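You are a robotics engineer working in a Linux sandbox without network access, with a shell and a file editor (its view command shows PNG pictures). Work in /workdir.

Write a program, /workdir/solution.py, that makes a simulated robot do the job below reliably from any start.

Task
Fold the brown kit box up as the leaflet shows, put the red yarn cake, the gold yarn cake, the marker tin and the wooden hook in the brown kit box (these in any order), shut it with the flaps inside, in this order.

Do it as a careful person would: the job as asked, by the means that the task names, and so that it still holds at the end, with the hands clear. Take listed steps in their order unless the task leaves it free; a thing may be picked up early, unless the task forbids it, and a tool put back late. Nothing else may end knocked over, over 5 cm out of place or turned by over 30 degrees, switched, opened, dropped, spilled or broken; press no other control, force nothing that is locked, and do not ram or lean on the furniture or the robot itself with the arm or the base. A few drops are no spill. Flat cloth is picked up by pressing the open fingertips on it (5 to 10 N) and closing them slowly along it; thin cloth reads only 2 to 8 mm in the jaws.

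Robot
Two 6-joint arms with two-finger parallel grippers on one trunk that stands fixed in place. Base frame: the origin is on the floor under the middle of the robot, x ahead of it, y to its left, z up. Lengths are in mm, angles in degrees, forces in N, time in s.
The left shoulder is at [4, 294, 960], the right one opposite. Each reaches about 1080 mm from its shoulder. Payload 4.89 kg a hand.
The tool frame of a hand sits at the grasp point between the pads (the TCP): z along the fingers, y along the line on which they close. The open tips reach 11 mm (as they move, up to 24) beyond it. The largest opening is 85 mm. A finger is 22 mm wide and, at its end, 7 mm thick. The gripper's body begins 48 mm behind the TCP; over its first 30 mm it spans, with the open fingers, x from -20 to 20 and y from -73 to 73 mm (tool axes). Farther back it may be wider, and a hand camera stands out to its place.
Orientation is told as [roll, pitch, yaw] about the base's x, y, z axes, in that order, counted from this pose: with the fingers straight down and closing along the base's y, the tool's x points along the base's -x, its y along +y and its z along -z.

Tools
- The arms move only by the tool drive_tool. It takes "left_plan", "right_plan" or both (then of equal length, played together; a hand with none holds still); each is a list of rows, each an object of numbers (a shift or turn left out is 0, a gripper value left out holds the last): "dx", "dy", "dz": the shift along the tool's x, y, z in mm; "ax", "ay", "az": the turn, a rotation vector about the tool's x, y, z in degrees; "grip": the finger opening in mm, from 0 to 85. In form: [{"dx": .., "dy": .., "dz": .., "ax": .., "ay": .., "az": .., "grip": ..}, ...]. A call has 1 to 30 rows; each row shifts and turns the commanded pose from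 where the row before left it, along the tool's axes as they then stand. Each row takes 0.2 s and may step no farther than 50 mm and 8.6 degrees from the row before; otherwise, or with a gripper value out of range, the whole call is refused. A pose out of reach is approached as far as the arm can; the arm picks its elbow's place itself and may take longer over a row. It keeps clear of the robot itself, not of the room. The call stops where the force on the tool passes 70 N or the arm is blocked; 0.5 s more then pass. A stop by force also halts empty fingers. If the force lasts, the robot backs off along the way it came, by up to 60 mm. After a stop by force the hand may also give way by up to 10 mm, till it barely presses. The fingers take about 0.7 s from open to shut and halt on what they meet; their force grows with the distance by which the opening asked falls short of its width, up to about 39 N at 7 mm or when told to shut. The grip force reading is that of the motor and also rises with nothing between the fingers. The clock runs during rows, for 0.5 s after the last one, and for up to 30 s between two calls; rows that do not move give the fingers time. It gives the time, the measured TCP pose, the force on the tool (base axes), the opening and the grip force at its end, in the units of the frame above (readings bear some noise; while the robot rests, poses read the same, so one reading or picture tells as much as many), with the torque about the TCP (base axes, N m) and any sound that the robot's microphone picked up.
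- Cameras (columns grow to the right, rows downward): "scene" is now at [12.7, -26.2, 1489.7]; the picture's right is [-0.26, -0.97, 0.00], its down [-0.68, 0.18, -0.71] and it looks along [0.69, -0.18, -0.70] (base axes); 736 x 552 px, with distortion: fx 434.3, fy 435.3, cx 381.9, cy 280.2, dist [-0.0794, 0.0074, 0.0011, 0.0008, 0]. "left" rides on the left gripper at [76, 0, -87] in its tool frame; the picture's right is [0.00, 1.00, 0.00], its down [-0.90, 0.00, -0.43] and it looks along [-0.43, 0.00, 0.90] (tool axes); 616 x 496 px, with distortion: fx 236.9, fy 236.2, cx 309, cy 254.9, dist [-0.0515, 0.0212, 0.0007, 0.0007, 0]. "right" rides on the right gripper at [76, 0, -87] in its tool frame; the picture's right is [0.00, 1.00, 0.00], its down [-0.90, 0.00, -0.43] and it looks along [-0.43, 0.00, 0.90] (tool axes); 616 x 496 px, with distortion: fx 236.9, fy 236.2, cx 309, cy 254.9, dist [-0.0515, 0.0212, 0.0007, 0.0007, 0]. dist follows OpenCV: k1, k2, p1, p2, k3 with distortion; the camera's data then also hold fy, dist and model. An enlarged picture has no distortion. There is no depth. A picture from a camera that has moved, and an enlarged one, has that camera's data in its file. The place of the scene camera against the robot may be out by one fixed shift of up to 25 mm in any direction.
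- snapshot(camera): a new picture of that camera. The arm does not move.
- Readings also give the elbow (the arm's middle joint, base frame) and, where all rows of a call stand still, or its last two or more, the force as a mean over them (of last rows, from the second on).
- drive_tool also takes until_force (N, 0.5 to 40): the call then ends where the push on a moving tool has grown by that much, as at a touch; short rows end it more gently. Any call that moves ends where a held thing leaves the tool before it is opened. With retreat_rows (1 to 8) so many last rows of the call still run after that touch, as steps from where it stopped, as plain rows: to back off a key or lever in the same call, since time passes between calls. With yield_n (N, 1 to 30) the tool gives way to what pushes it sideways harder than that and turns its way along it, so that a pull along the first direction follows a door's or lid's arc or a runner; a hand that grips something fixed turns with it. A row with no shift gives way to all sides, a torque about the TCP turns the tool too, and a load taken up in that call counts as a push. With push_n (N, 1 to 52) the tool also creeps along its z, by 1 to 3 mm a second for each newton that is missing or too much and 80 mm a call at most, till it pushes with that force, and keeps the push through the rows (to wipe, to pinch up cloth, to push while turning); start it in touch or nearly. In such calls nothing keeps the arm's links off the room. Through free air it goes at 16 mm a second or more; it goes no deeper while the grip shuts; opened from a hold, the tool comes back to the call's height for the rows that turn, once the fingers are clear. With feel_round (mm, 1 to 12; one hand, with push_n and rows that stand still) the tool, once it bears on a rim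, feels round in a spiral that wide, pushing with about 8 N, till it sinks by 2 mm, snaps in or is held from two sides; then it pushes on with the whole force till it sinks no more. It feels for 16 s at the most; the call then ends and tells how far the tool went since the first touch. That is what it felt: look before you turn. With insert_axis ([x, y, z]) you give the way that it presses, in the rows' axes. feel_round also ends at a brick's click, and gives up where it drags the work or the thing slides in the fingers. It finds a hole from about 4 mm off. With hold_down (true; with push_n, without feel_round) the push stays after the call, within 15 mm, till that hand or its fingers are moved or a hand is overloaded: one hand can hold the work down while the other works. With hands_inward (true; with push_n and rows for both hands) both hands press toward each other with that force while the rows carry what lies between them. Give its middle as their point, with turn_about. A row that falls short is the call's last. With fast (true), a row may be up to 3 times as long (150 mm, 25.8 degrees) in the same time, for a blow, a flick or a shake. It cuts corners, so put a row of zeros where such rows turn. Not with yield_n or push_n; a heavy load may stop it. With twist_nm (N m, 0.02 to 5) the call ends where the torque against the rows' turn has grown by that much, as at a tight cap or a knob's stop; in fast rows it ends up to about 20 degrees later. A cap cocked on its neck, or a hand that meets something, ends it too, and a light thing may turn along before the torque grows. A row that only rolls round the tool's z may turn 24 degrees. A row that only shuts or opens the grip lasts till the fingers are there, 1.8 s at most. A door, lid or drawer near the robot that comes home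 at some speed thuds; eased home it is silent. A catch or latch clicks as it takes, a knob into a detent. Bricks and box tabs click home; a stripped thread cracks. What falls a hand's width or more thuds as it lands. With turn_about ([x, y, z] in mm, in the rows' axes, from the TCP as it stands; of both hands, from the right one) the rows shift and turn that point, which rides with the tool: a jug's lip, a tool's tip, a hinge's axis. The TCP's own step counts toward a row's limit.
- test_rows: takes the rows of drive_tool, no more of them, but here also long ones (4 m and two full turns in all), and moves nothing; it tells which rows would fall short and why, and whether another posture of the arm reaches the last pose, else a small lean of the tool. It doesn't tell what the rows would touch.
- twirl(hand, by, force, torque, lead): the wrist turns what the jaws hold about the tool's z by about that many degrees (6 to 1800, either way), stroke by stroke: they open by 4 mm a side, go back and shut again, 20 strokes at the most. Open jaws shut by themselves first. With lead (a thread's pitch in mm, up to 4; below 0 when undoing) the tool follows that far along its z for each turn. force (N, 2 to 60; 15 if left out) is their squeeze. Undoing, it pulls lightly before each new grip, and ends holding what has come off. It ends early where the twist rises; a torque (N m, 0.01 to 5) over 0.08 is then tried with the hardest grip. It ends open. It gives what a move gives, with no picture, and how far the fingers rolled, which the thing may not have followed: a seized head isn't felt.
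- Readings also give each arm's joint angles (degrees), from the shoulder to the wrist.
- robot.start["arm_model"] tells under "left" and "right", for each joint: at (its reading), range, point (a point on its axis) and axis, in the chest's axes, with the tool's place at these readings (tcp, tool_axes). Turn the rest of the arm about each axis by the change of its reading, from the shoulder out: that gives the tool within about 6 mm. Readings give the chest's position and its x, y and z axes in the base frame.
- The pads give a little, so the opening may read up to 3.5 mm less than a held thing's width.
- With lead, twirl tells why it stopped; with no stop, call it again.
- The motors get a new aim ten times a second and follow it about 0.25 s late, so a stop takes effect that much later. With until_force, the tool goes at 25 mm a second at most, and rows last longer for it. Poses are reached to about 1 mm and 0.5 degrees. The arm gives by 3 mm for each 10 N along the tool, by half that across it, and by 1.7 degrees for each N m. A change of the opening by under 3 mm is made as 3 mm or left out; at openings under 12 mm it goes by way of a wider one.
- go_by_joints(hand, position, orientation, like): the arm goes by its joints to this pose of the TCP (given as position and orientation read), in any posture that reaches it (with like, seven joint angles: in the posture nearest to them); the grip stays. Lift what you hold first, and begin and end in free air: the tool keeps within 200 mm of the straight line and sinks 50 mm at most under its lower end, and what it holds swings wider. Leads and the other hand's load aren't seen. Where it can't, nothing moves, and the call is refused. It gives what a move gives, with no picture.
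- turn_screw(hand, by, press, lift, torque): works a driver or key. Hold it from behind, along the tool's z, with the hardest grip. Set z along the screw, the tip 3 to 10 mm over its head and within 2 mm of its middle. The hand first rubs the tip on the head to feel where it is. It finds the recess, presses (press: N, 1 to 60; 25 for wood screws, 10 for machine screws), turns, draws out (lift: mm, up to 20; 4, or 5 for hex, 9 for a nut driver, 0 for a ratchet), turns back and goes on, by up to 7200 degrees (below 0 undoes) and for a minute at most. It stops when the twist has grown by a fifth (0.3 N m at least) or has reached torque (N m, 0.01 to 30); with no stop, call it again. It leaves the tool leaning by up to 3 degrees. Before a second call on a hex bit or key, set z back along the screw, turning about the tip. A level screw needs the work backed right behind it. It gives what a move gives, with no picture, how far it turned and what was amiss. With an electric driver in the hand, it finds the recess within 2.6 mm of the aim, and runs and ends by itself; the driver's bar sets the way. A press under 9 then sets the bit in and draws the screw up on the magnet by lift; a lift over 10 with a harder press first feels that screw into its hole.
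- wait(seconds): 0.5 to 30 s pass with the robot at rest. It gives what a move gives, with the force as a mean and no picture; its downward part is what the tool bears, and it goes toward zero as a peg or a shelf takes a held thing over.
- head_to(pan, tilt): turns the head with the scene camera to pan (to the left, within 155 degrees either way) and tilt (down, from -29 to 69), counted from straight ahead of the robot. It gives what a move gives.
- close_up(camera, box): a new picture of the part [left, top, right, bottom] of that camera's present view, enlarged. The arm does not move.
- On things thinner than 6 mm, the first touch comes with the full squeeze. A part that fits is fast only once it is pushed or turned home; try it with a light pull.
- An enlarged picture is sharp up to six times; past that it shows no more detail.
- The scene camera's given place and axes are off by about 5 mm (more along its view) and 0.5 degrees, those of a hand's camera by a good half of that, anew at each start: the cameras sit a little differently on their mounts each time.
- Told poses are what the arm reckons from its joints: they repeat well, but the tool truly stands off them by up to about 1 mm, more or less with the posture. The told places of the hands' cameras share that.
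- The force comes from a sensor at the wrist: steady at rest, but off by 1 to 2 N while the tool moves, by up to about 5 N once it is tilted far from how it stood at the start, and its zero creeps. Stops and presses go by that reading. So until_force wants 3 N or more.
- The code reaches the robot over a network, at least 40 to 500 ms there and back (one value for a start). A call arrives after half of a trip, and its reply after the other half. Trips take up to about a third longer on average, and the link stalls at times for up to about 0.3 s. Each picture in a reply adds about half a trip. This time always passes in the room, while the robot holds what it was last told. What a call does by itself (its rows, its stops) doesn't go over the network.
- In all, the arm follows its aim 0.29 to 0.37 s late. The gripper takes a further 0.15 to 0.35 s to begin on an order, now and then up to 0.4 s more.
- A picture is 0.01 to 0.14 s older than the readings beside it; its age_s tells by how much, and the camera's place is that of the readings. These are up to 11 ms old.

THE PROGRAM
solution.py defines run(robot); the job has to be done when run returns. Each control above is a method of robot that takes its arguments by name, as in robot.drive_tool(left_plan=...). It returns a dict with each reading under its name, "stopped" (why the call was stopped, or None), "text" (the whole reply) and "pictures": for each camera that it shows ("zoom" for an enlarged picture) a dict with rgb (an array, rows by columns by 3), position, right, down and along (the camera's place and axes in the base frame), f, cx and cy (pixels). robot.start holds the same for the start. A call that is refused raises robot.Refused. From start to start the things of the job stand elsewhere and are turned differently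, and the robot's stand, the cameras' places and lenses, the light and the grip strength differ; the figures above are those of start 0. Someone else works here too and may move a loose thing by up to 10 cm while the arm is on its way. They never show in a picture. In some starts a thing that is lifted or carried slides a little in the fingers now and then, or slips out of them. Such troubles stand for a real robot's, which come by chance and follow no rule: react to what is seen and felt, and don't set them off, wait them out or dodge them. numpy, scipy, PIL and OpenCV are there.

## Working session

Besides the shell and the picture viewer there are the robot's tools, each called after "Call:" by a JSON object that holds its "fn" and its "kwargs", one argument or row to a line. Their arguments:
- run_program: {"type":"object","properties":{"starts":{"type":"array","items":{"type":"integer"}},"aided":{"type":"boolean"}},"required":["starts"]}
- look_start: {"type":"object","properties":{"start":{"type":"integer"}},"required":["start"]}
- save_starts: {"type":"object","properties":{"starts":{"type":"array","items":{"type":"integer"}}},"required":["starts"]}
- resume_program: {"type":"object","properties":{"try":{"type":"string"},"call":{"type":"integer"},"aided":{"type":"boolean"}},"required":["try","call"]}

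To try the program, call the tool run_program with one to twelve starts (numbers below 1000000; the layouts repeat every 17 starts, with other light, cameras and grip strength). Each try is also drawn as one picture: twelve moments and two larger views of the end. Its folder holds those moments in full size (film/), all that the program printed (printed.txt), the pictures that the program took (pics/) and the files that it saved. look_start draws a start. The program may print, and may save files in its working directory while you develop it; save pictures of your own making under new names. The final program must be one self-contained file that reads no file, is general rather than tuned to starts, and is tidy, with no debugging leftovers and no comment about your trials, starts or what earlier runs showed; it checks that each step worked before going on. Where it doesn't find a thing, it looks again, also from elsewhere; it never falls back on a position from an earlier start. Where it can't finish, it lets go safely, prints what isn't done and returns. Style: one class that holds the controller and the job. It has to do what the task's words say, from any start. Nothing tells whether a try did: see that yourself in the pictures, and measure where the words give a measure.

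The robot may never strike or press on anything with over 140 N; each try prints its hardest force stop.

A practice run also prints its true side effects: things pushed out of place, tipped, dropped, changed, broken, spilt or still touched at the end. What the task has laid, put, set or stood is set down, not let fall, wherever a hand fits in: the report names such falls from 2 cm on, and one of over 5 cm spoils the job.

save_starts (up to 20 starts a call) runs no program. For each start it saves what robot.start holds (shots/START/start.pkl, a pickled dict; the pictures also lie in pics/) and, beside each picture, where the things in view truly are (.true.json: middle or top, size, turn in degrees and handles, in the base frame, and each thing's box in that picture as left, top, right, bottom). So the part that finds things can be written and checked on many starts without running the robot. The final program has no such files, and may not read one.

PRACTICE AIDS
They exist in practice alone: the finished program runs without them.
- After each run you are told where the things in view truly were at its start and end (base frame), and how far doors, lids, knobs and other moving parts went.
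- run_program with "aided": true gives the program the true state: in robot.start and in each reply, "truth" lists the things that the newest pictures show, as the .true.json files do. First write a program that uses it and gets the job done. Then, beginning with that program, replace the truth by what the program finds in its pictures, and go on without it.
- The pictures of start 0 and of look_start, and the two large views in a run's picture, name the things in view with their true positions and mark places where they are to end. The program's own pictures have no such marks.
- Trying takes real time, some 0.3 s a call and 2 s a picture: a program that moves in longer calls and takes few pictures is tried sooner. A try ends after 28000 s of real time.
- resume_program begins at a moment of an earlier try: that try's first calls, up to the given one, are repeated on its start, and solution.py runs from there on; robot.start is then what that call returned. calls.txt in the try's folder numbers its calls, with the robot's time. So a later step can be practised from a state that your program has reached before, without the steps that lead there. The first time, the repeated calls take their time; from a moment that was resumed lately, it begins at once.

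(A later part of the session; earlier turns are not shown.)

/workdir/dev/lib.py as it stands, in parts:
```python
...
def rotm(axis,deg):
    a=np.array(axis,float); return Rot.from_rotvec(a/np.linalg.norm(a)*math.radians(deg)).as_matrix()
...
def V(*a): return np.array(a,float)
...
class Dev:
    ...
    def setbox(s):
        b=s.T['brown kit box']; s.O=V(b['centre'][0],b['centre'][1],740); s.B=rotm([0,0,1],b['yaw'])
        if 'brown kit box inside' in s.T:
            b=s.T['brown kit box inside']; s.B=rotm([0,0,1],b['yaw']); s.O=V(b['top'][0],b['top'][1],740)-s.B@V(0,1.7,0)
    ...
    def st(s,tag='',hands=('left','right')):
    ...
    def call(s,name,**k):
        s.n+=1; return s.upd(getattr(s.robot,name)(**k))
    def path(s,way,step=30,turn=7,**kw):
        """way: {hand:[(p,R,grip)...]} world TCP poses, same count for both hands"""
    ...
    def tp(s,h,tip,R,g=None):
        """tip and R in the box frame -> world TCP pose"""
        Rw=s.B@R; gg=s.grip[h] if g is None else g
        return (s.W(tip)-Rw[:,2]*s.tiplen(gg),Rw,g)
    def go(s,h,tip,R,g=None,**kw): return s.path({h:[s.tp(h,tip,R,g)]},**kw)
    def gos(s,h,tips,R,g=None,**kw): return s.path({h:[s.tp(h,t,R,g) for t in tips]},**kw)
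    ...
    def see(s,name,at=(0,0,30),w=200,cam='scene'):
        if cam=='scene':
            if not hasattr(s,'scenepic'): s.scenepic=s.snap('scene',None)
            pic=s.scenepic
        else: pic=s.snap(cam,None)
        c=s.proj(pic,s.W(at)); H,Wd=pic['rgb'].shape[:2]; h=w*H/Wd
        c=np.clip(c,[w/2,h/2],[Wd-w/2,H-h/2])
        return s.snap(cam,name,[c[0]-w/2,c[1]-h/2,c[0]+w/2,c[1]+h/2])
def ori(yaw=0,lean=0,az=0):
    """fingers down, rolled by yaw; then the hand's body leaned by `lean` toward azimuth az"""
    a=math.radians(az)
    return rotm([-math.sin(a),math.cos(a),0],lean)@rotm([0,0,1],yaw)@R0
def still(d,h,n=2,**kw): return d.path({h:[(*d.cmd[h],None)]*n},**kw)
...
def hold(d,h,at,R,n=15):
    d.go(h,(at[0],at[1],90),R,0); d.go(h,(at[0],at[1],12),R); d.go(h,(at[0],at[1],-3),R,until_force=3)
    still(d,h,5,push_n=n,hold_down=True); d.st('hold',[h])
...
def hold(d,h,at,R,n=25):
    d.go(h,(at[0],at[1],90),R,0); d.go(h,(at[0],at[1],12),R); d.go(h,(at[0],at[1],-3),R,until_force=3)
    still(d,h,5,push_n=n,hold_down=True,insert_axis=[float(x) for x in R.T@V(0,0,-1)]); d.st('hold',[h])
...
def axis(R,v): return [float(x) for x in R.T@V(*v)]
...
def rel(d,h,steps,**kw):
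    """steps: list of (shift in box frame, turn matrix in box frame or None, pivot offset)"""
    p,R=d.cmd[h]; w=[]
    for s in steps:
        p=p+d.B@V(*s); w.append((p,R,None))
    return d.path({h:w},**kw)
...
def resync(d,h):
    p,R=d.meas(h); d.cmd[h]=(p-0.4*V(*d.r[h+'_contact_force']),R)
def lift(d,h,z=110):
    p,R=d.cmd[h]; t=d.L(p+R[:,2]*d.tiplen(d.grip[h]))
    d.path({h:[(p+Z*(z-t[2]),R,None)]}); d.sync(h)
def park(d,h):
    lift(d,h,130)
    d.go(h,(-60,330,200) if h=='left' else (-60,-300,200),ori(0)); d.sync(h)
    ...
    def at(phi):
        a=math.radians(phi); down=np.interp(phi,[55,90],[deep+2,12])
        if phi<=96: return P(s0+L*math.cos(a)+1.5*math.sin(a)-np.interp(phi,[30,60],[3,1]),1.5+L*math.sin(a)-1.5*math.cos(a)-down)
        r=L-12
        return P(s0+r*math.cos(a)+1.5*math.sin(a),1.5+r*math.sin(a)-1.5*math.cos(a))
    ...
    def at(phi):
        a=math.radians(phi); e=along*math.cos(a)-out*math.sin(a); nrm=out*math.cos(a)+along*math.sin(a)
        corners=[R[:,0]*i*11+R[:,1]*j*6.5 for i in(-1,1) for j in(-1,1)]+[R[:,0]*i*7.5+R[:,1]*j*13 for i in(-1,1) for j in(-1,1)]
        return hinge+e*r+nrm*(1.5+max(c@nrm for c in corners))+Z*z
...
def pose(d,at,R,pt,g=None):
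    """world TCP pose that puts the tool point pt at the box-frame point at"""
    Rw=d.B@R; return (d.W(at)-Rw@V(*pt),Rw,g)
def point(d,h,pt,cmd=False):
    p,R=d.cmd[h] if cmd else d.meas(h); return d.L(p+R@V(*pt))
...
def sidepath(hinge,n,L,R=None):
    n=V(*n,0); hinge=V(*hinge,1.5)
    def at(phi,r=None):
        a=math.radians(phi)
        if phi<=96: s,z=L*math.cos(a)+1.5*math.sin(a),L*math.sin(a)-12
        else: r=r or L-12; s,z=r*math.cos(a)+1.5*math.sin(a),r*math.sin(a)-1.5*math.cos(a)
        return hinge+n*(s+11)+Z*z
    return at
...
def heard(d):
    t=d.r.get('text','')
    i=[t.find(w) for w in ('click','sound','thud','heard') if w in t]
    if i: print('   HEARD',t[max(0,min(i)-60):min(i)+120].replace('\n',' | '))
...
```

View /workdir/runs/030_start6/b.png

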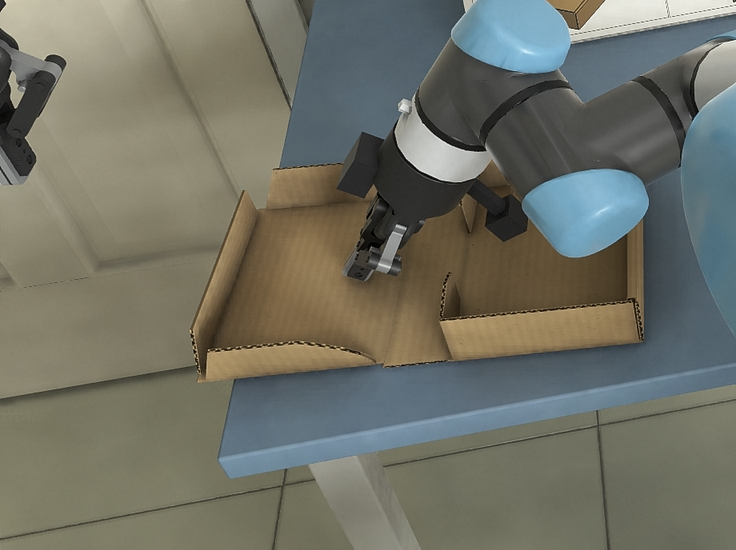

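View /workdir/pics/leafs.png

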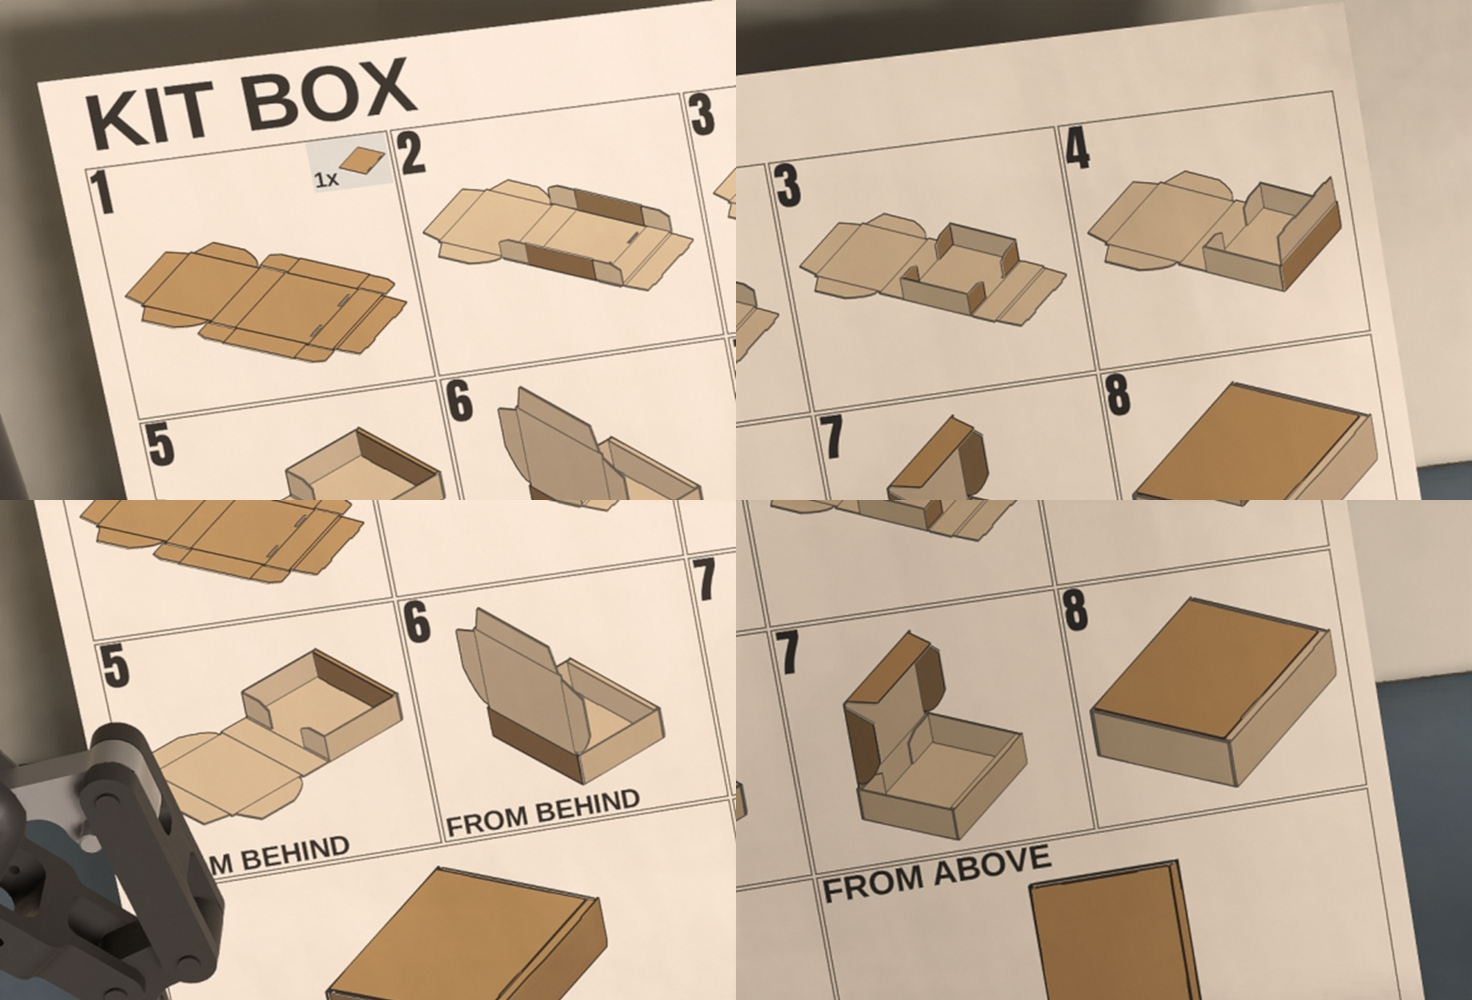

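View /workdir/pics/tops.png

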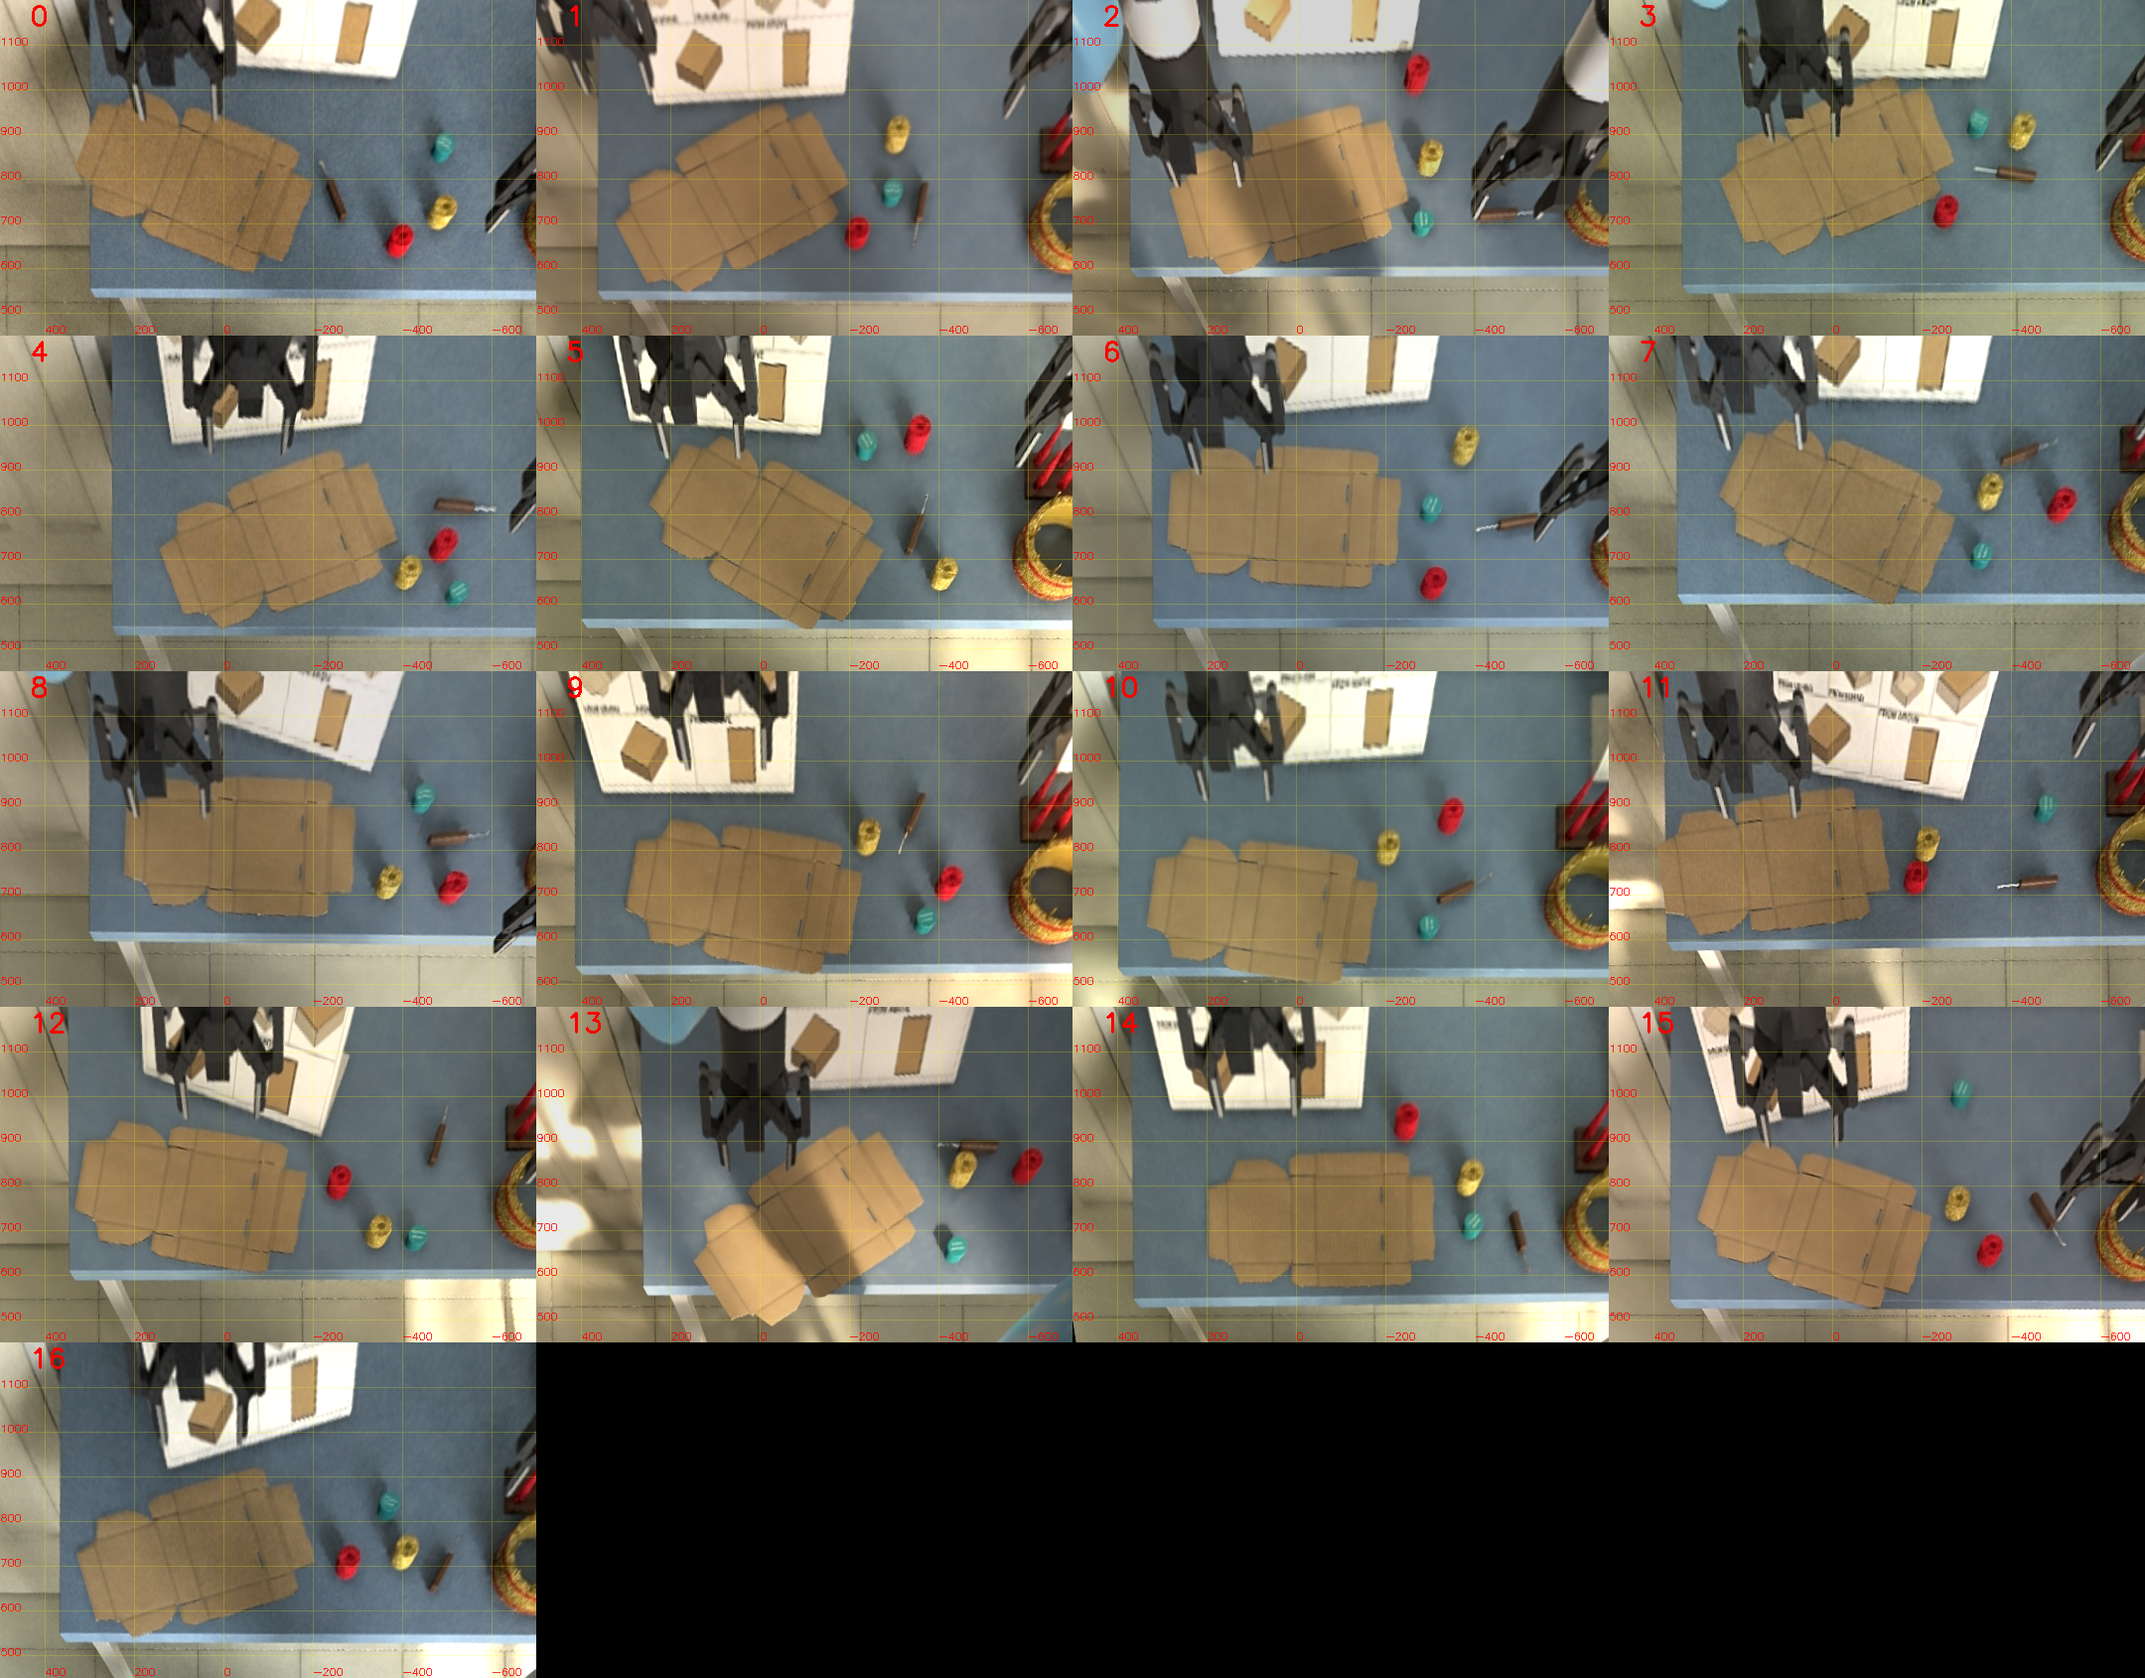

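```bash
cd /workdir && cat >> dev/lib.py <<'EOF'
def overfold(d,h,hinge,n,L,top,yaw,w=2,start=60):
    R=ori(yaw); at=sidepath(hinge,n,L); nn=V(*n,0)
    def at2(p):
        q=at(p); q[2]=max(q[2],3); return q
    d.go(h,at2(start)*V(1,1,0)+Z*90,R,0); d.go(h,at2(start),R)
    up=[75,90]+list(np.linspace(100,top,7))
    d.gos(h,[at2(p) for p in up],R); d.st('top',[h])
    if w: d.call('wait',seconds=w)
    d.gos(h,[at2(p) for p in up[-2::-1]]+[at2(70)*V(1,1,0)+Z*90],R); d.st('rel',[h])
def liftlid(d,h,to=55):
    R=ori(0); H=V(0,76.5,1.5); g=V(0,268,20)
    d.go(h,g+Z*70,R,36); d.go(h,g,R); still(d,h,1); d.path({h:[(*d.cmd[h],0)]}); still(d,h,3); d.st('pinched',[h])
    w=[]
    for a in np.linspace(0,to,12)[1:]:
        T=rotm((1,0,0),a); T2=rotm((1,0,0),a*.8)
        w.append(d.tp(h,H+T@(g-H),T2@R))
    d.path({h:w[:5]}); d.st('up',[h]); d.path({h:w[5:]}); d.st('up',[h])
EOF
cat > dev/e9.py <<'EOF'
def run(robot):
    d=Dev(robot)
    d.see('s',(0,150,30),200); d.setbox(); d.grip['left']=0; d.grip['right']=0
    h='left'
    overfold(d,h,(-92,215),(-1,0),44.5,175,0); overfold(d,h,(92,215),(1,0),44.5,175,0)
    park(d,h)
    resync(d,'right'); lift(d,'right',120)
    hold(d,'right',(0,-15),ori(90,30,-90),20,(-2,0)); d.setbox()
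    liftlid(d,h)
    d.see('a',(0,150,30),250)
EOF
./mk e9.py
```

```text
(no output)
```

Call:
{"fn": "resume_program", "kwargs": {
  "try": "030_start6",
  "call": 225,
  "aided": true
}}

```text
start 6: the program ran to its end; ended at 477 s after 27 calls; force stops 0; side effects: kit box is still touched; kit box flap is still touched; picture: runs/031_start6/film.png
truly, at the start (base frame, mm): brown kit box middle [768.0, -53.0, 741.0], turned -4.0 degrees; yarn cake middle [612.0, -308.0, 756.0], turned -72.0 degrees; brown kit box inside top [768.0, -51.0, 743.0], turned -4.0 degrees; yarn cake middle [903.0, -375.0, 756.0], turned 109.0 degrees; marker tin middle [777.0, -304.0, 749.0], turned -22.0 degrees; wooden hook middle [745.0, -465.0, 748.0], turned 100.0 degrees; brown kit box left back ear middle [653.0, 56.0, 741.0], turned to 0.0 degrees (shut 90.0, open 0.0); brown kit box left side middle [646.0, -45.0, 741.0], turned to 0.0 degrees (shut 90.0, open 0.0); brown kit box left lid wing middle [669.0, 156.0, 741.0], turned to 0.0 degrees (shut 90.0, open 0.0); brown kit box back wall middle [774.0, 49.0, 741.0], turned to -0.0 degrees (shut 90.0, open 0.0); brown kit box left front ear middle [639.0, -147.0, 741.0], turned to -0.0 degrees (shut 90.0, open 0.0); brown kit box lid middle [780.0, 146.0, 741.0], turned to 0.0 degrees (shut 90.0, open 0.0); brown kit box inner wall middle [758.0, -212.0, 741.0], turned to -0.0 degrees (shut 90.0, open 0.0); brown kit box lid flap middle [786.0, 238.0, 741.0], turned to 0.0 degrees (shut 90.0, open 0.0); brown kit box front wall middle [761.0, -155.0, 741.0], turned to -0.0 degrees (shut 90.0, open 0.0); crown band middle [686.0, -745.0, 774.0], turned -90.0 degrees
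truly, at the end (base frame, mm): brown kit box middle [690.0, 47.0, 741.0], turned -6.0 degrees; yarn cake middle [612.0, -308.0, 756.0], turned -72.0 degrees; brown kit box inside top [690.0, 49.0, 743.0], turned -6.0 degrees; yarn cake middle [903.0, -375.0, 756.0], turned 109.0 degrees; marker tin middle [777.0, -304.0, 749.0], turned -22.0 degrees; wooden hook middle [745.0, -465.0, 748.0], turned 100.0 degrees; brown kit box lid flap middle [707.0, 215.0, 913.0], turned to 71.5 degrees (shut 90.0, open 0.0); brown kit box inner wall middle [683.0, -22.0, 767.0], turned to 89.8 degrees (shut 90.0, open 0.0); brown kit box front wall middle [682.0, -29.0, 767.0], turned to 89.4 degrees (shut 90.0, open 0.0); brown kit box wall top middle [682.0, -26.0, 793.0], turned to 89.4 degrees (shut 90.0, open 0.0); brown kit box left front ear middle [616.0, -19.0, 767.0], turned to 89.6 degrees (shut 90.0, open 0.0); brown kit box lid middle [705.0, 197.0, 834.0], turned to 28.7 degrees (shut 90.0, open 0.0); brown kit box right side middle [785.0, 37.0, 767.0], turned to 91.1 degrees (shut 90.0, open 0.0); brown kit box left side middle [594.0, 57.0, 767.0], turned to 90.0 degrees (shut 90.0, open 0.0); brown kit box right back ear middle [764.0, 114.0, 766.0], turned to 87.3 degrees (shut 90.0, open 0.0); brown kit box left lid wing middle [615.0, 191.0, 846.0], turned to 98.4 degrees (shut 90.0, open 0.0)
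truly, parts that move: brown kit box left back ear turns from 90 (shut) to 0 (open) degrees: 0 at the start, -0.5 to 155.2 on the way, 87.5 at the end; brown kit box left side turns from 90 (shut) to 0 (open) degrees: 0 at the start, 0 to 90.2 on the way, 90 at the end; brown kit box left lid wing turns from 90 (shut) to 0 (open) degrees: 0 at the start, 0 to 172 on the way, 98.4 at the end; brown kit box back wall turns from 90 (shut) to 0 (open) degrees: -0 at the start, -0.2 to 0.6 on the way, 0 at the end; brown kit box left front ear turns from 90 (shut) to 0 (open) degrees: -0 at the start, -0 to 89.6 on the way, 89.6 at the end; brown kit box lid turns from 90 (shut) to 0 (open) degrees: 0 at the start, -0.6 to 28.7 on the way, 28.7 at the end; brown kit box inner wall turns from 90 (shut) to 0 (open) degrees: -0 at the start, -0 to 89.8 on the way, 89.8 at the end; brown kit box lid flap turns from 90 (shut) to 0 (open) degrees: 0 at the start, 0 to 170.1 on the way, 71.5 at the end
```

```bash
cd /workdir && ./pr; tail -2 $(ls -d runs/* | sort -V | tail -1)/calls.txt
```

```text
runs/031_start6
[5] top t=433 L tip[-70. 215. 7.] F[-3.7 -0.8 4.6] g0 -5 LS=90 RS=91 LB=88 RB=87 IW=90 FL=97 LW=172 RW=80
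[7] rel t=439 L tip[-119. 214.9 89.6] F[-1.3 0.1 -0.1] g0 -5 LS=90 RS=91 LB=88 RB=87 IW=90 FL=97 LW=98 RW=80
[10] top t=446 L tip[71.9 215.5 7.2] F[-1.5 0.2 4.9] g0 -5 LS=90 RS=91 LB=88 RB=87 IW=90 FL=97 LW=98 RW=172
[12] rel t=451 L tip[120.8 216. 90.4] F[-1.2 -0. -1.2] g0 -5 LS=90 RS=91 LB=88 RB=87 IW=90 FL=97 LW=98 RW=98
[19] hold t=464 R tip[0.9 -14.6 8.6] F[-0.7 -1.8 20.1] g0 -5 LS=90 RS=91 LF=90 LB=88 RB=87 FW=89 WT=89 IW=90 FL=97
[24] pinched t=472 L tip[-0.4 269.6 17.3] F[-0.9 3.1 -0.2] g3 -5 LS=90 RS=91 LF=90 FW=89 WT=89 IW=90 FL=91 LW=98 RW=98
[25] up t=474 L tip[0. 243.9 99.6] F[-3.2 5.1 0.6] g3 -6 LS=90 RS=91 LF=90 FW=89 WT=89 IW=90 LID=16 FL=81 LW=98 RW=98
[26] up t=476 L tip[-0. 171.8 168.8] F[-3.1 3.5 0.5] g3 -6 LS=90 RS=91 LF=90 RB=87 FW=89 WT=89 IW=90 LID=29 FL=72 LW=98
251 476.3 s drive_tool
252 476.5 s close_up
```

```bash
cd /workdir && cat >> dev/lib.py <<'EOF'
def lidpt(b,l,a,u=0,off=1.5):
    e=lambda t:V(0,math.cos(math.radians(t)),math.sin(math.radians(t)))
    return V(u,76.5,1.5)+51*e(b)+a*e(b+l)+off*e(b+l-90)
EDGE=V(-11,0,24)
def liftlid(d,h):
    go=lambda w,**k:d.path({h:w},**k)
    R=ori(-90,60,90)
    d.go(h,(0,330,120),ori(-90),0)
    go([pose(d,V(0,300,60),R,EDGE),pose(d,V(0,290,-10),R,EDGE),pose(d,V(0,258,-12),R,EDGE)]); d.st('under',[h])
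    def at(b,l,a,lean): return pose(d,lidpt(b,l,a),ori(-90,lean,90),EDGE)
    go([at(0,0,130,60),at(5,3,130,60),at(12,8,128,60)],step=12); d.st('up',[h])
    go([at(20,12,125,57),at(30,15,120,52),at(45,15,115,45)],step=15); d.st('up',[h])
    go([at(60,15,112,38),at(75,15,110,30),at(90,18,110,25)],step=15); d.st('up',[h])
    d.call('wait',seconds=2)
    go([at(80,12,110,25),at(65,8,110,30),at(50,5,110,35),at(35,0,110,40)],step=15); d.st('back',[h])
EOF
cat > dev/e9.py <<'EOF'
def run(robot):
    d=Dev(robot)
    d.see('s',(0,150,30),200); d.setbox(); d.grip['left']=0; d.grip['right']=0
    h='left'
    liftlid(d,h)
    d.see('a',(0,100,80),250); d.st('x')
    resync(d,'right'); lift(d,'right',120)
    d.see('b',(0,100,80),250); d.st('x')
EOF
./mk e9.py
```

```text
(no output)
```

Call:
{"fn": "resume_program", "kwargs": {
  "try": "031_start6",
  "call": 244,
  "aided": true
}}

```text
start 6: the program ran to its end; ended at 491 s after 12 calls; force stops 0; side effects: none; picture: runs/032_start6/film.png
truly, at the start (base frame, mm): brown kit box middle [768.0, -53.0, 741.0], turned -4.0 degrees; yarn cake middle [612.0, -308.0, 756.0], turned -72.0 degrees; brown kit box inside top [768.0, -51.0, 743.0], turned -4.0 degrees; yarn cake middle [903.0, -375.0, 756.0], turned 109.0 degrees; marker tin middle [777.0, -304.0, 749.0], turned -22.0 degrees; wooden hook middle [745.0, -465.0, 748.0], turned 100.0 degrees; brown kit box left back ear middle [653.0, 56.0, 741.0], turned to 0.0 degrees (shut 90.0, open 0.0); brown kit box left side middle [646.0, -45.0, 741.0], turned to 0.0 degrees (shut 90.0, open 0.0); brown kit box left lid wing middle [669.0, 156.0, 741.0], turned to 0.0 degrees (shut 90.0, open 0.0); brown kit box back wall middle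 [774.0, 49.0, 741.0], turned to -0.0 degrees (shut 90.0, open 0.0); brown kit box left front ear middle [639.0, -147.0, 741.0], turned to -0.0 degrees (shut 90.0, open 0.0); brown kit box lid middle [780.0, 146.0, 741.0], turned to 0.0 degrees (shut 90.0, open 0.0); brown kit box inner wall middle [758.0, -212.0, 741.0], turned to -0.0 degrees (shut 90.0, open 0.0); brown kit box lid flap middle [786.0, 238.0, 741.0], turned to 0.0 degrees (shut 90.0, open 0.0); brown kit box front wall middle [761.0, -155.0, 741.0], turned to -0.0 degrees (shut 90.0, open 0.0); crown band middle [686.0, -745.0, 774.0], turned -90.0 degrees
truly, at the end (base frame, mm): brown kit box middle [689.0, 47.0, 741.0], turned -5.0 degrees; yarn cake middle [612.0, -308.0, 756.0], turned -72.0 degrees; brown kit box inside top [689.0, 49.0, 743.0], turned -5.0 degrees; yarn cake middle [903.0, -375.0, 756.0], turned 109.0 degrees; marker tin middle [777.0, -304.0, 749.0], turned -22.0 degrees; brown kit box lid flap middle [708.0, 245.0, 890.0], turned to 96.7 degrees (shut 90.0, open 0.0); brown kit box lid middle [705.0, 212.0, 826.0], turned to 4.2 degrees (shut 90.0, open 0.0); brown kit box wall top middle [682.0, -26.0, 793.0], turned to 89.4 degrees (shut 90.0, open 0.0); brown kit box left lid wing middle [615.0, 209.0, 842.0], turned to 98.3 degrees (shut 90.0, open 0.0); brown kit box inner wall middle [683.0, -22.0, 767.0], turned to 89.8 degrees (shut 90.0, open 0.0); brown kit box right lid wing middle [793.0, 192.0, 842.0], turned to 97.8 degrees (shut 90.0, open 0.0); brown kit box front wall middle [682.0, -29.0, 767.0], turned to 89.4 degrees (shut 90.0, open 0.0); brown kit box left front ear middle [615.0, -20.0, 767.0], turned to 89.6 degrees (shut 90.0, open 0.0); brown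 kit box left side middle [593.0, 56.0, 767.0], turned to 89.9 degrees (shut 90.0, open 0.0); brown kit box right side middle [785.0, 38.0, 767.0], turned to 91.1 degrees (shut 90.0, open 0.0); brown kit box back wall middle [698.0, 143.0, 758.0], turned to 41.1 degrees (shut 90.0, open 0.0)
truly, parts that move: brown kit box left back ear turns from 90 (shut) to 0 (open) degrees: 0 at the start, 0 to 90 on the way, 87.6 at the end; brown kit box left side turns from 90 (shut) to 0 (open) degrees: 0 at the start, 0 to 90 on the way, 89.9 at the end; brown kit box left lid wing turns from 90 (shut) to 0 (open) degrees: 0 at the start, 0 to 172 on the way, 98.3 at the end; brown kit box back wall turns from 90 (shut) to 0 (open) degrees: -0 at the start, -0.2 to 90.5 on the way, 41.1 at the end; brown kit box left front ear turns from 90 (shut) to 0 (open) degrees: -0 at the start, -0 to 89.6 on the way, 89.6 at the end; brown kit box lid turns from 90 (shut) to 0 (open) degrees: 0 at the start, 0 to 16.7 on the way, 4.2 at the end; brown kit box inner wall turns from 90 (shut) to 0 (open) degrees: -0 at the start, -0 to 89.8 on the way, 89.8 at the end; brown kit box lid flap turns from 90 (shut) to 0 (open) degrees: 0 at the start, 0 to 96.7 on the way, 96.7 at the end
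```

```bash
cd /workdir && ./pr; tail -2 $(ls -d runs/* | sort -V | tail -1)/calls.txt
```

```text
runs/032_start6
[4] under t=473 L tip[0.4 263.1 -21.1] F[-1.6 -0.6 -2.4] g0 -5 LS=90 RS=91 LF=90 LB=87 RB=87 FW=89 WT=89 IW=90 FL=97 LW=98 RW=98
[5] up t=475 L tip[0.1 252.5 45.7] F[-2.8 -0. -3. ] g0 -5 LS=90 RS=91 LF=90 LB=87 RB=87 FW=89 WT=89 IW=90 BW=12 LID=9 FL=97 LW=98 RW=98
[6] up t=478 L tip[-0. 179.1 129.7] F[-2. 0.7 -2.9] g0 -5 LS=90 RS=91 LF=90 LB=87 RB=88 FW=89 WT=89 IW=90 BW=48 LID=11 FL=97 LW=98 RW=98
[7] up t=481 L tip[-0.2 54.3 153.4] F[-1.4 0.7 -1.8] g0 -5 LS=90 RS=91 LF=90 LB=90 RB=90 FW=89 WT=89 IW=90 BW=90 LID=17 FL=97 LW=98 RW=98
[9] back t=488 L tip[-0.1 217.8 85.5] F[-1. -1.4 -1.5] g0 -5 LS=90 RS=91 LF=90 LB=88 RB=88 FW=89 WT=89 IW=90 BW=41 LID=4 FL=97 LW=98 RW=98
[10] x t=488 L tip[-0.1 217.8 85.5] F[-1. -1.4 -1.5] g0 R tip[0.9 -14.4 8.6] F[-1.1 -1.7 20.4] g0 -5 LS=90 RS=91 LF=90 LB=88 RB=88 FW=89 WT=89 IW=90 BW=41 LID=4 FL=97 LW=98 RW=98
[12] x t=490 L tip[0.2 217.7 85.1] F[-1.3 -1.7 -1.4] g0 R tip[-0.7 -13.2 118.1] F[-1.7 -0.7 0.4] g0 box[-1. -0.1 0. ] -5 LS=90 RS=91 LF=90 LB=88 RB=88 FW=89 WT=89 IW=90 BW=41 LID=4 FL=97 LW=98 RW=98
255 490.0 s drive_tool
256 490.3 s close_up
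```

```bash
cd /workdir && cat > dev/e10.py <<'EOF'
def run(robot):
    d=Dev(robot)
    d.see('s',(0,50,50),200); d.setbox(); d.grip['left']=0; d.grip['right']=0
    h='right'; R=ori(90,25,-90)
    d.path({h:[pose(d,V(0,-65,110),R,EDGE),pose(d,V(0,-65,66),R,EDGE)]})
    d.path({h:[pose(d,V(0,-65,50),R,EDGE)]},until_force=3); d.st(f'touch {point(d,h,EDGE)}',[h])
    still(d,h,5,push_n=15,hold_down=True,insert_axis=axis(R,(0,0,-1))); d.st(f'hold {point(d,h,EDGE)}',[h])
    h='left'; go=lambda w,**k:d.path({h:w},**k)
    def at(b,l,a,lean): return pose(d,lidpt(b,l,a),ori(-90,lean,90),EDGE)
    go([at(45,5,105,40),at(60,10,105,35),at(75,12,105,30),at(90,18,105,25)],step=20); d.st('up',[h])
    go([at(90,30,105,25),at(90,40,105,25),at(90,50,105,25)],step=15); d.st('50',[h]); d.see('a',(0,0,60),150)
    for l in (60,66,72,78):
        go([at(90,l,105,25)],step=6); d.st(str(l),[h])
    d.see('b',(0,0,60),150)
    resync(d,'right'); rel(d,'right',[(0,-3,8),(0,-30,40),(0,-100,30)]); d.st('free')
    for l in (84,90,91.5):
        go([at(90,l,105,25)],step=6); d.st(str(l),[h]); heard(d)
    d.see('c',(0,0,60),150)
    d.call('wait',seconds=3)
    go([at(90,80,105,25)],step=6); d.st('off',[h]);
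    go([at(90,60,105,25),at(80,40,105,25)],step=10); d.st('off',[h]);
    d.see('d',(0,0,60),150); d.call('wait',seconds=10); d.st('end')
EOF
./mk e10.py
```

```text
(no output)
```

Call:
{"fn": "resume_program", "kwargs": {
  "try": "032_start6",
  "call": 256,
  "aided": true
}}

```text
start 6: the program ran to its end; ended at 536 s after 23 calls; force stops 0; side effects: kit box lid is still touched; picture: runs/033_start6/film.png
truly, at the start (base frame, mm): brown kit box middle [768.0, -53.0, 741.0], turned -4.0 degrees; yarn cake middle [612.0, -308.0, 756.0], turned -72.0 degrees; brown kit box inside top [768.0, -51.0, 743.0], turned -4.0 degrees; yarn cake middle [903.0, -375.0, 756.0], turned 109.0 degrees; marker tin middle [777.0, -304.0, 749.0], turned -22.0 degrees; wooden hook middle [745.0, -465.0, 748.0], turned 100.0 degrees; brown kit box left back ear middle [653.0, 56.0, 741.0], turned to 0.0 degrees (shut 90.0, open 0.0); brown kit box left side middle [646.0, -45.0, 741.0], turned to 0.0 degrees (shut 90.0, open 0.0); brown kit box left lid wing middle [669.0, 156.0, 741.0], turned to 0.0 degrees (shut 90.0, open 0.0); brown kit box back wall middle [774.0, 49.0, 741.0], turned to -0.0 degrees (shut 90.0, open 0.0); brown kit box left front ear middle [639.0, -147.0, 741.0], turned to -0.0 degrees (shut 90.0, open 0.0); brown kit box lid middle [780.0, 146.0, 741.0], turned to 0.0 degrees (shut 90.0, open 0.0); brown kit box inner wall middle [758.0, -212.0, 741.0], turned to -0.0 degrees (shut 90.0, open 0.0); brown kit box lid flap middle [786.0, 238.0, 741.0], turned to 0.0 degrees (shut 90.0, open 0.0); brown kit box front wall middle [761.0, -155.0, 741.0], turned to -0.0 degrees (shut 90.0, open 0.0); crown band middle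 [686.0, -745.0, 774.0], turned -90.0 degrees
truly, at the end (base frame, mm): brown kit box middle [690.0, 46.0, 741.0], turned -5.0 degrees; yarn cake middle [612.0, -308.0, 756.0], turned -72.0 degrees; brown kit box inside top [690.0, 47.0, 743.0], turned -5.0 degrees; yarn cake middle [903.0, -375.0, 756.0], turned 109.0 degrees; marker tin middle [777.0, -304.0, 749.0], turned -22.0 degrees; wooden hook middle [745.0, -465.0, 748.0], turned 100.0 degrees; brown kit box lid middle [695.0, 103.0, 848.0], turned to 57.4 degrees (shut 90.0, open 0.0); brown kit box lid flap middle [690.0, 48.0, 894.0], turned to 96.6 degrees (shut 90.0, open 0.0); brown kit box left lid wing middle [605.0, 94.0, 840.0], turned to 98.3 degrees (shut 90.0, open 0.0); brown kit box right lid wing middle [782.0, 77.0, 840.0], turned to 97.7 degrees (shut 90.0, open 0.0); brown kit box back wall middle [698.0, 132.0, 765.0], turned to 66.0 degrees (shut 90.0, open 0.0); brown kit box left back ear middle [629.0, 126.0, 767.0], turned to 88.1 degrees (shut 90.0, open 0.0); brown kit box right back ear middle [764.0, 113.0, 766.0], turned to 88.7 degrees (shut 90.0, open 0.0); brown kit box wall top middle [683.0, -27.0, 793.0], turned to 89.3 degrees (shut 90.0, open 0.0); brown kit box left side middle [593.0, 55.0, 767.0], turned to 89.9 degrees (shut 90.0, open 0.0); brown kit box right side middle [785.0, 37.0, 767.0], turned to 91.0 degrees (shut 90.0, open 0.0)
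truly, parts that move: brown kit box left back ear turns from 90 (shut) to 0 (open) degrees: 0 at the start, 0 to 90 on the way, 88.1 at the end; brown kit box left side turns from 90 (shut) to 0 (open) degrees: 0 at the start, 0 to 90 on the way, 89.9 at the end; brown kit box left lid wing turns from 90 (shut) to 0 (open) degrees: 0 at the start, 0 to 98.4 on the way, 98.3 at the end; brown kit box back wall turns from 90 (shut) to 0 (open) degrees: -0 at the start, -0 to 90.5 on the way, 66 at the end; brown kit box left front ear turns from 90 (shut) to 0 (open) degrees: -0 at the start, -0 to 89.9 on the way, 89.6 at the end; brown kit box lid turns from 90 (shut) to 0 (open) degrees: 0 at the start, 0 to 92.4 on the way, 57.4 at the end; brown kit box inner wall turns from 90 (shut) to 0 (open) degrees: -0 at the start, -0 to 89.9 on the way, 89.9 at the end; brown kit box lid flap turns from 90 (shut) to 0 (open) degrees: 0 at the start, 0 to 107.8 on the way, 96.6 at the end
```

```bash
cd /workdir && ./pr; tail -2 $(ls -d runs/* | sort -V | tail -1)/calls.txt; cat > sheet <<'EOF'
#!/usr/bin/env python3
import sys,glob,re
from PIL import Image
d=sorted(glob.glob('/workdir/runs/*'),key=lambda s:int(re.search(r'runs/(\d+)',s).group(1)))[-1]
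ims=[Image.open(n if '/' in n else f'{d}/{n}.png') for n in sys.argv[1:]]
w,h=ims[0].size; c=2 if len(ims)<=4 else 3; s=1 if len(ims)<=4 else .75; w,h=int(w*s),int(h*s)
S=Image.new('RGB',(w*c,h*((len(ims)+c-1)//c)))
for i,m in enumerate(ims): S.paste(m.resize((w,h)),(i%c*w,i//c*h))
S.save('/workdir/pics/sheet.png')
EOF
chmod +x sheet; ./sheet a b c d
```

```text
runs/033_start6
[4] touch [0.4 -64.8 60.2] t=495 R tip[0.3 -74.8 55.5] F[-1.5 -0.2 1.1] g0 -5 LS=90 RS=91 LF=90 FW=90 WT=89 IW=90 BW=41 LID=4 FL=97 LW=98 RW=98 STOP row 1 (right hand): touch
[5] hold [0.4 -64.6 60. ] t=497 R tip[0.4 -74.6 55.2] F[-5.5 -1.4 15.2] g0 -5 LS=90 RS=91 LF=90 FW=90 WT=89 IW=90 BW=41 LID=4 FL=97 LW=98 RW=98
[6] up t=500 L tip[-0.1 55.7 149.1] F[-1.9 0.3 -0.7] g0 box[1. 0.1 1. ] -5 LS=90 RS=91 LF=90 FW=90 WT=89 IW=90 BW=90 LID=16 FL=97 LW=98 RW=98
[7] 50 t=502 L tip[-0. 7.3 117. ] F[-1.4 0.7 -0.3] g0 box[1. 0.1 1. ] -5 LS=90 RS=91 LF=90 FW=90 WT=89 IW=90 BW=90 LID=49 FL=97 LW=98 RW=98
[9] 60 t=504 L tip[0. -3.6 102.5] F[-0.9 0.1 0. ] g0 box[1. 0.1 0. ] -5 LF=90 LB=90 RB=90 FW=90 WT=89 IW=90 BW=90 LID=59 FL=97 LW=98 RW=98
[10] 66 t=506 L tip[-0.2 -8.4 93. ] F[-0.4 0.3 -0.1] g0 box[1. 0.1 0. ] -5 LS=90 RS=91 LF=90 FW=90 WT=89 IW=90 BW=90 LID=65 FL=97 LW=98 RW=98
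[11] 72 t=507 L tip[0. -12.8 82.7] F[0. -0.2 1. ] g0 box[1. 0.1 0. ] -5 LS=90 RS=91 LF=90 FW=90 WT=89 IW=90 BW=90 LID=72 FL=104 LW=98 RW=98
[12] 78 t=508 L tip[-0.1 -15.2 72.4] F[-1.5 0.6 2.5] g0 box[1. 0.1 0. ] -5 LS=90 RS=91 LF=90 FW=89 WT=89 IW=90 BW=90 LID=80 FL=108 LW=98 RW=98
[14] free t=511 L tip[-0.1 -15.7 71.7] F[-1.9 -0.3 0.3] g0 R tip[0.6 -207.8 126.2] F[-1.5 -0.3 0.1] g0 box[1. 0.1 0. ] -5 LS=90 RS=91 LF=90 FW=89 WT=89 IW=90 BW=90 LID=80 FL=97 LW=98 RW=98
[15] 84 t=512 L tip[-0.3 -17.8 61.5] F[-1.1 -0.3 0.3] g0 box[1.1 -0.9 0. ] -5 LS=90 RS=91 LF=90 FW=89 WT=89 IW=90 BW=90 LID=88 FL=97 LW=98 RW=98
[16] 90 t=514 L tip[-0.3 -18.2 53.8] F[-4.2 1.2 10.9] g0 ERR5 box[1.1 -0.9 0. ] -5 LS=90 RS=91 LF=90 FW=89 WT=89 IW=90 BW=90 LID=92 FL=97 LW=98 RW=98
[17] 91.5 t=515 L tip[-0.3 -18.1 53.7] F[-5.2 -0.4 15.3] g0 ERR7 box[1.1 -0.9 0. ] -5 LS=90 RS=91 LF=90 FW=89 WT=89 IW=90 BW=90 LID=92 FL=97 LW=98 RW=98
[20] off t=521 L tip[-0.5 -16.8 67.4] F[-1.1 -0.2 -1.2] g0 box[1.1 -0.9 0. ] -6 LS=90 RS=91 LF=90 FW=89 WT=89 IW=90 BW=89 LID=85 FL=97 LW=98 RW=98
[21] off t=524 L tip[0.3 44.6 139. ] F[-1.5 -1.2 -0.9] g0 box[1.2 -1.9 0. ] -5 LS=90 RS=91 LB=88 RB=89 FW=89 WT=89 BW=66 LID=57 FL=97 LW=98 RW=98
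[23] end t=536 L tip[0.4 44.4 138.9] F[-1.2 -1.3 -0.8] g0 R tip[0.9 -207.5 126. ] F[-1.5 0.1 0.4] g0 box[1.2 -1.9 0. ] -5 LS=90 RS=91 LB=88 RB=89 WT=89 IW=90 BW=66 LID=57 FL=97 LW=98 RW=98
278 524.7 s close_up
279 535.8 s wait
```

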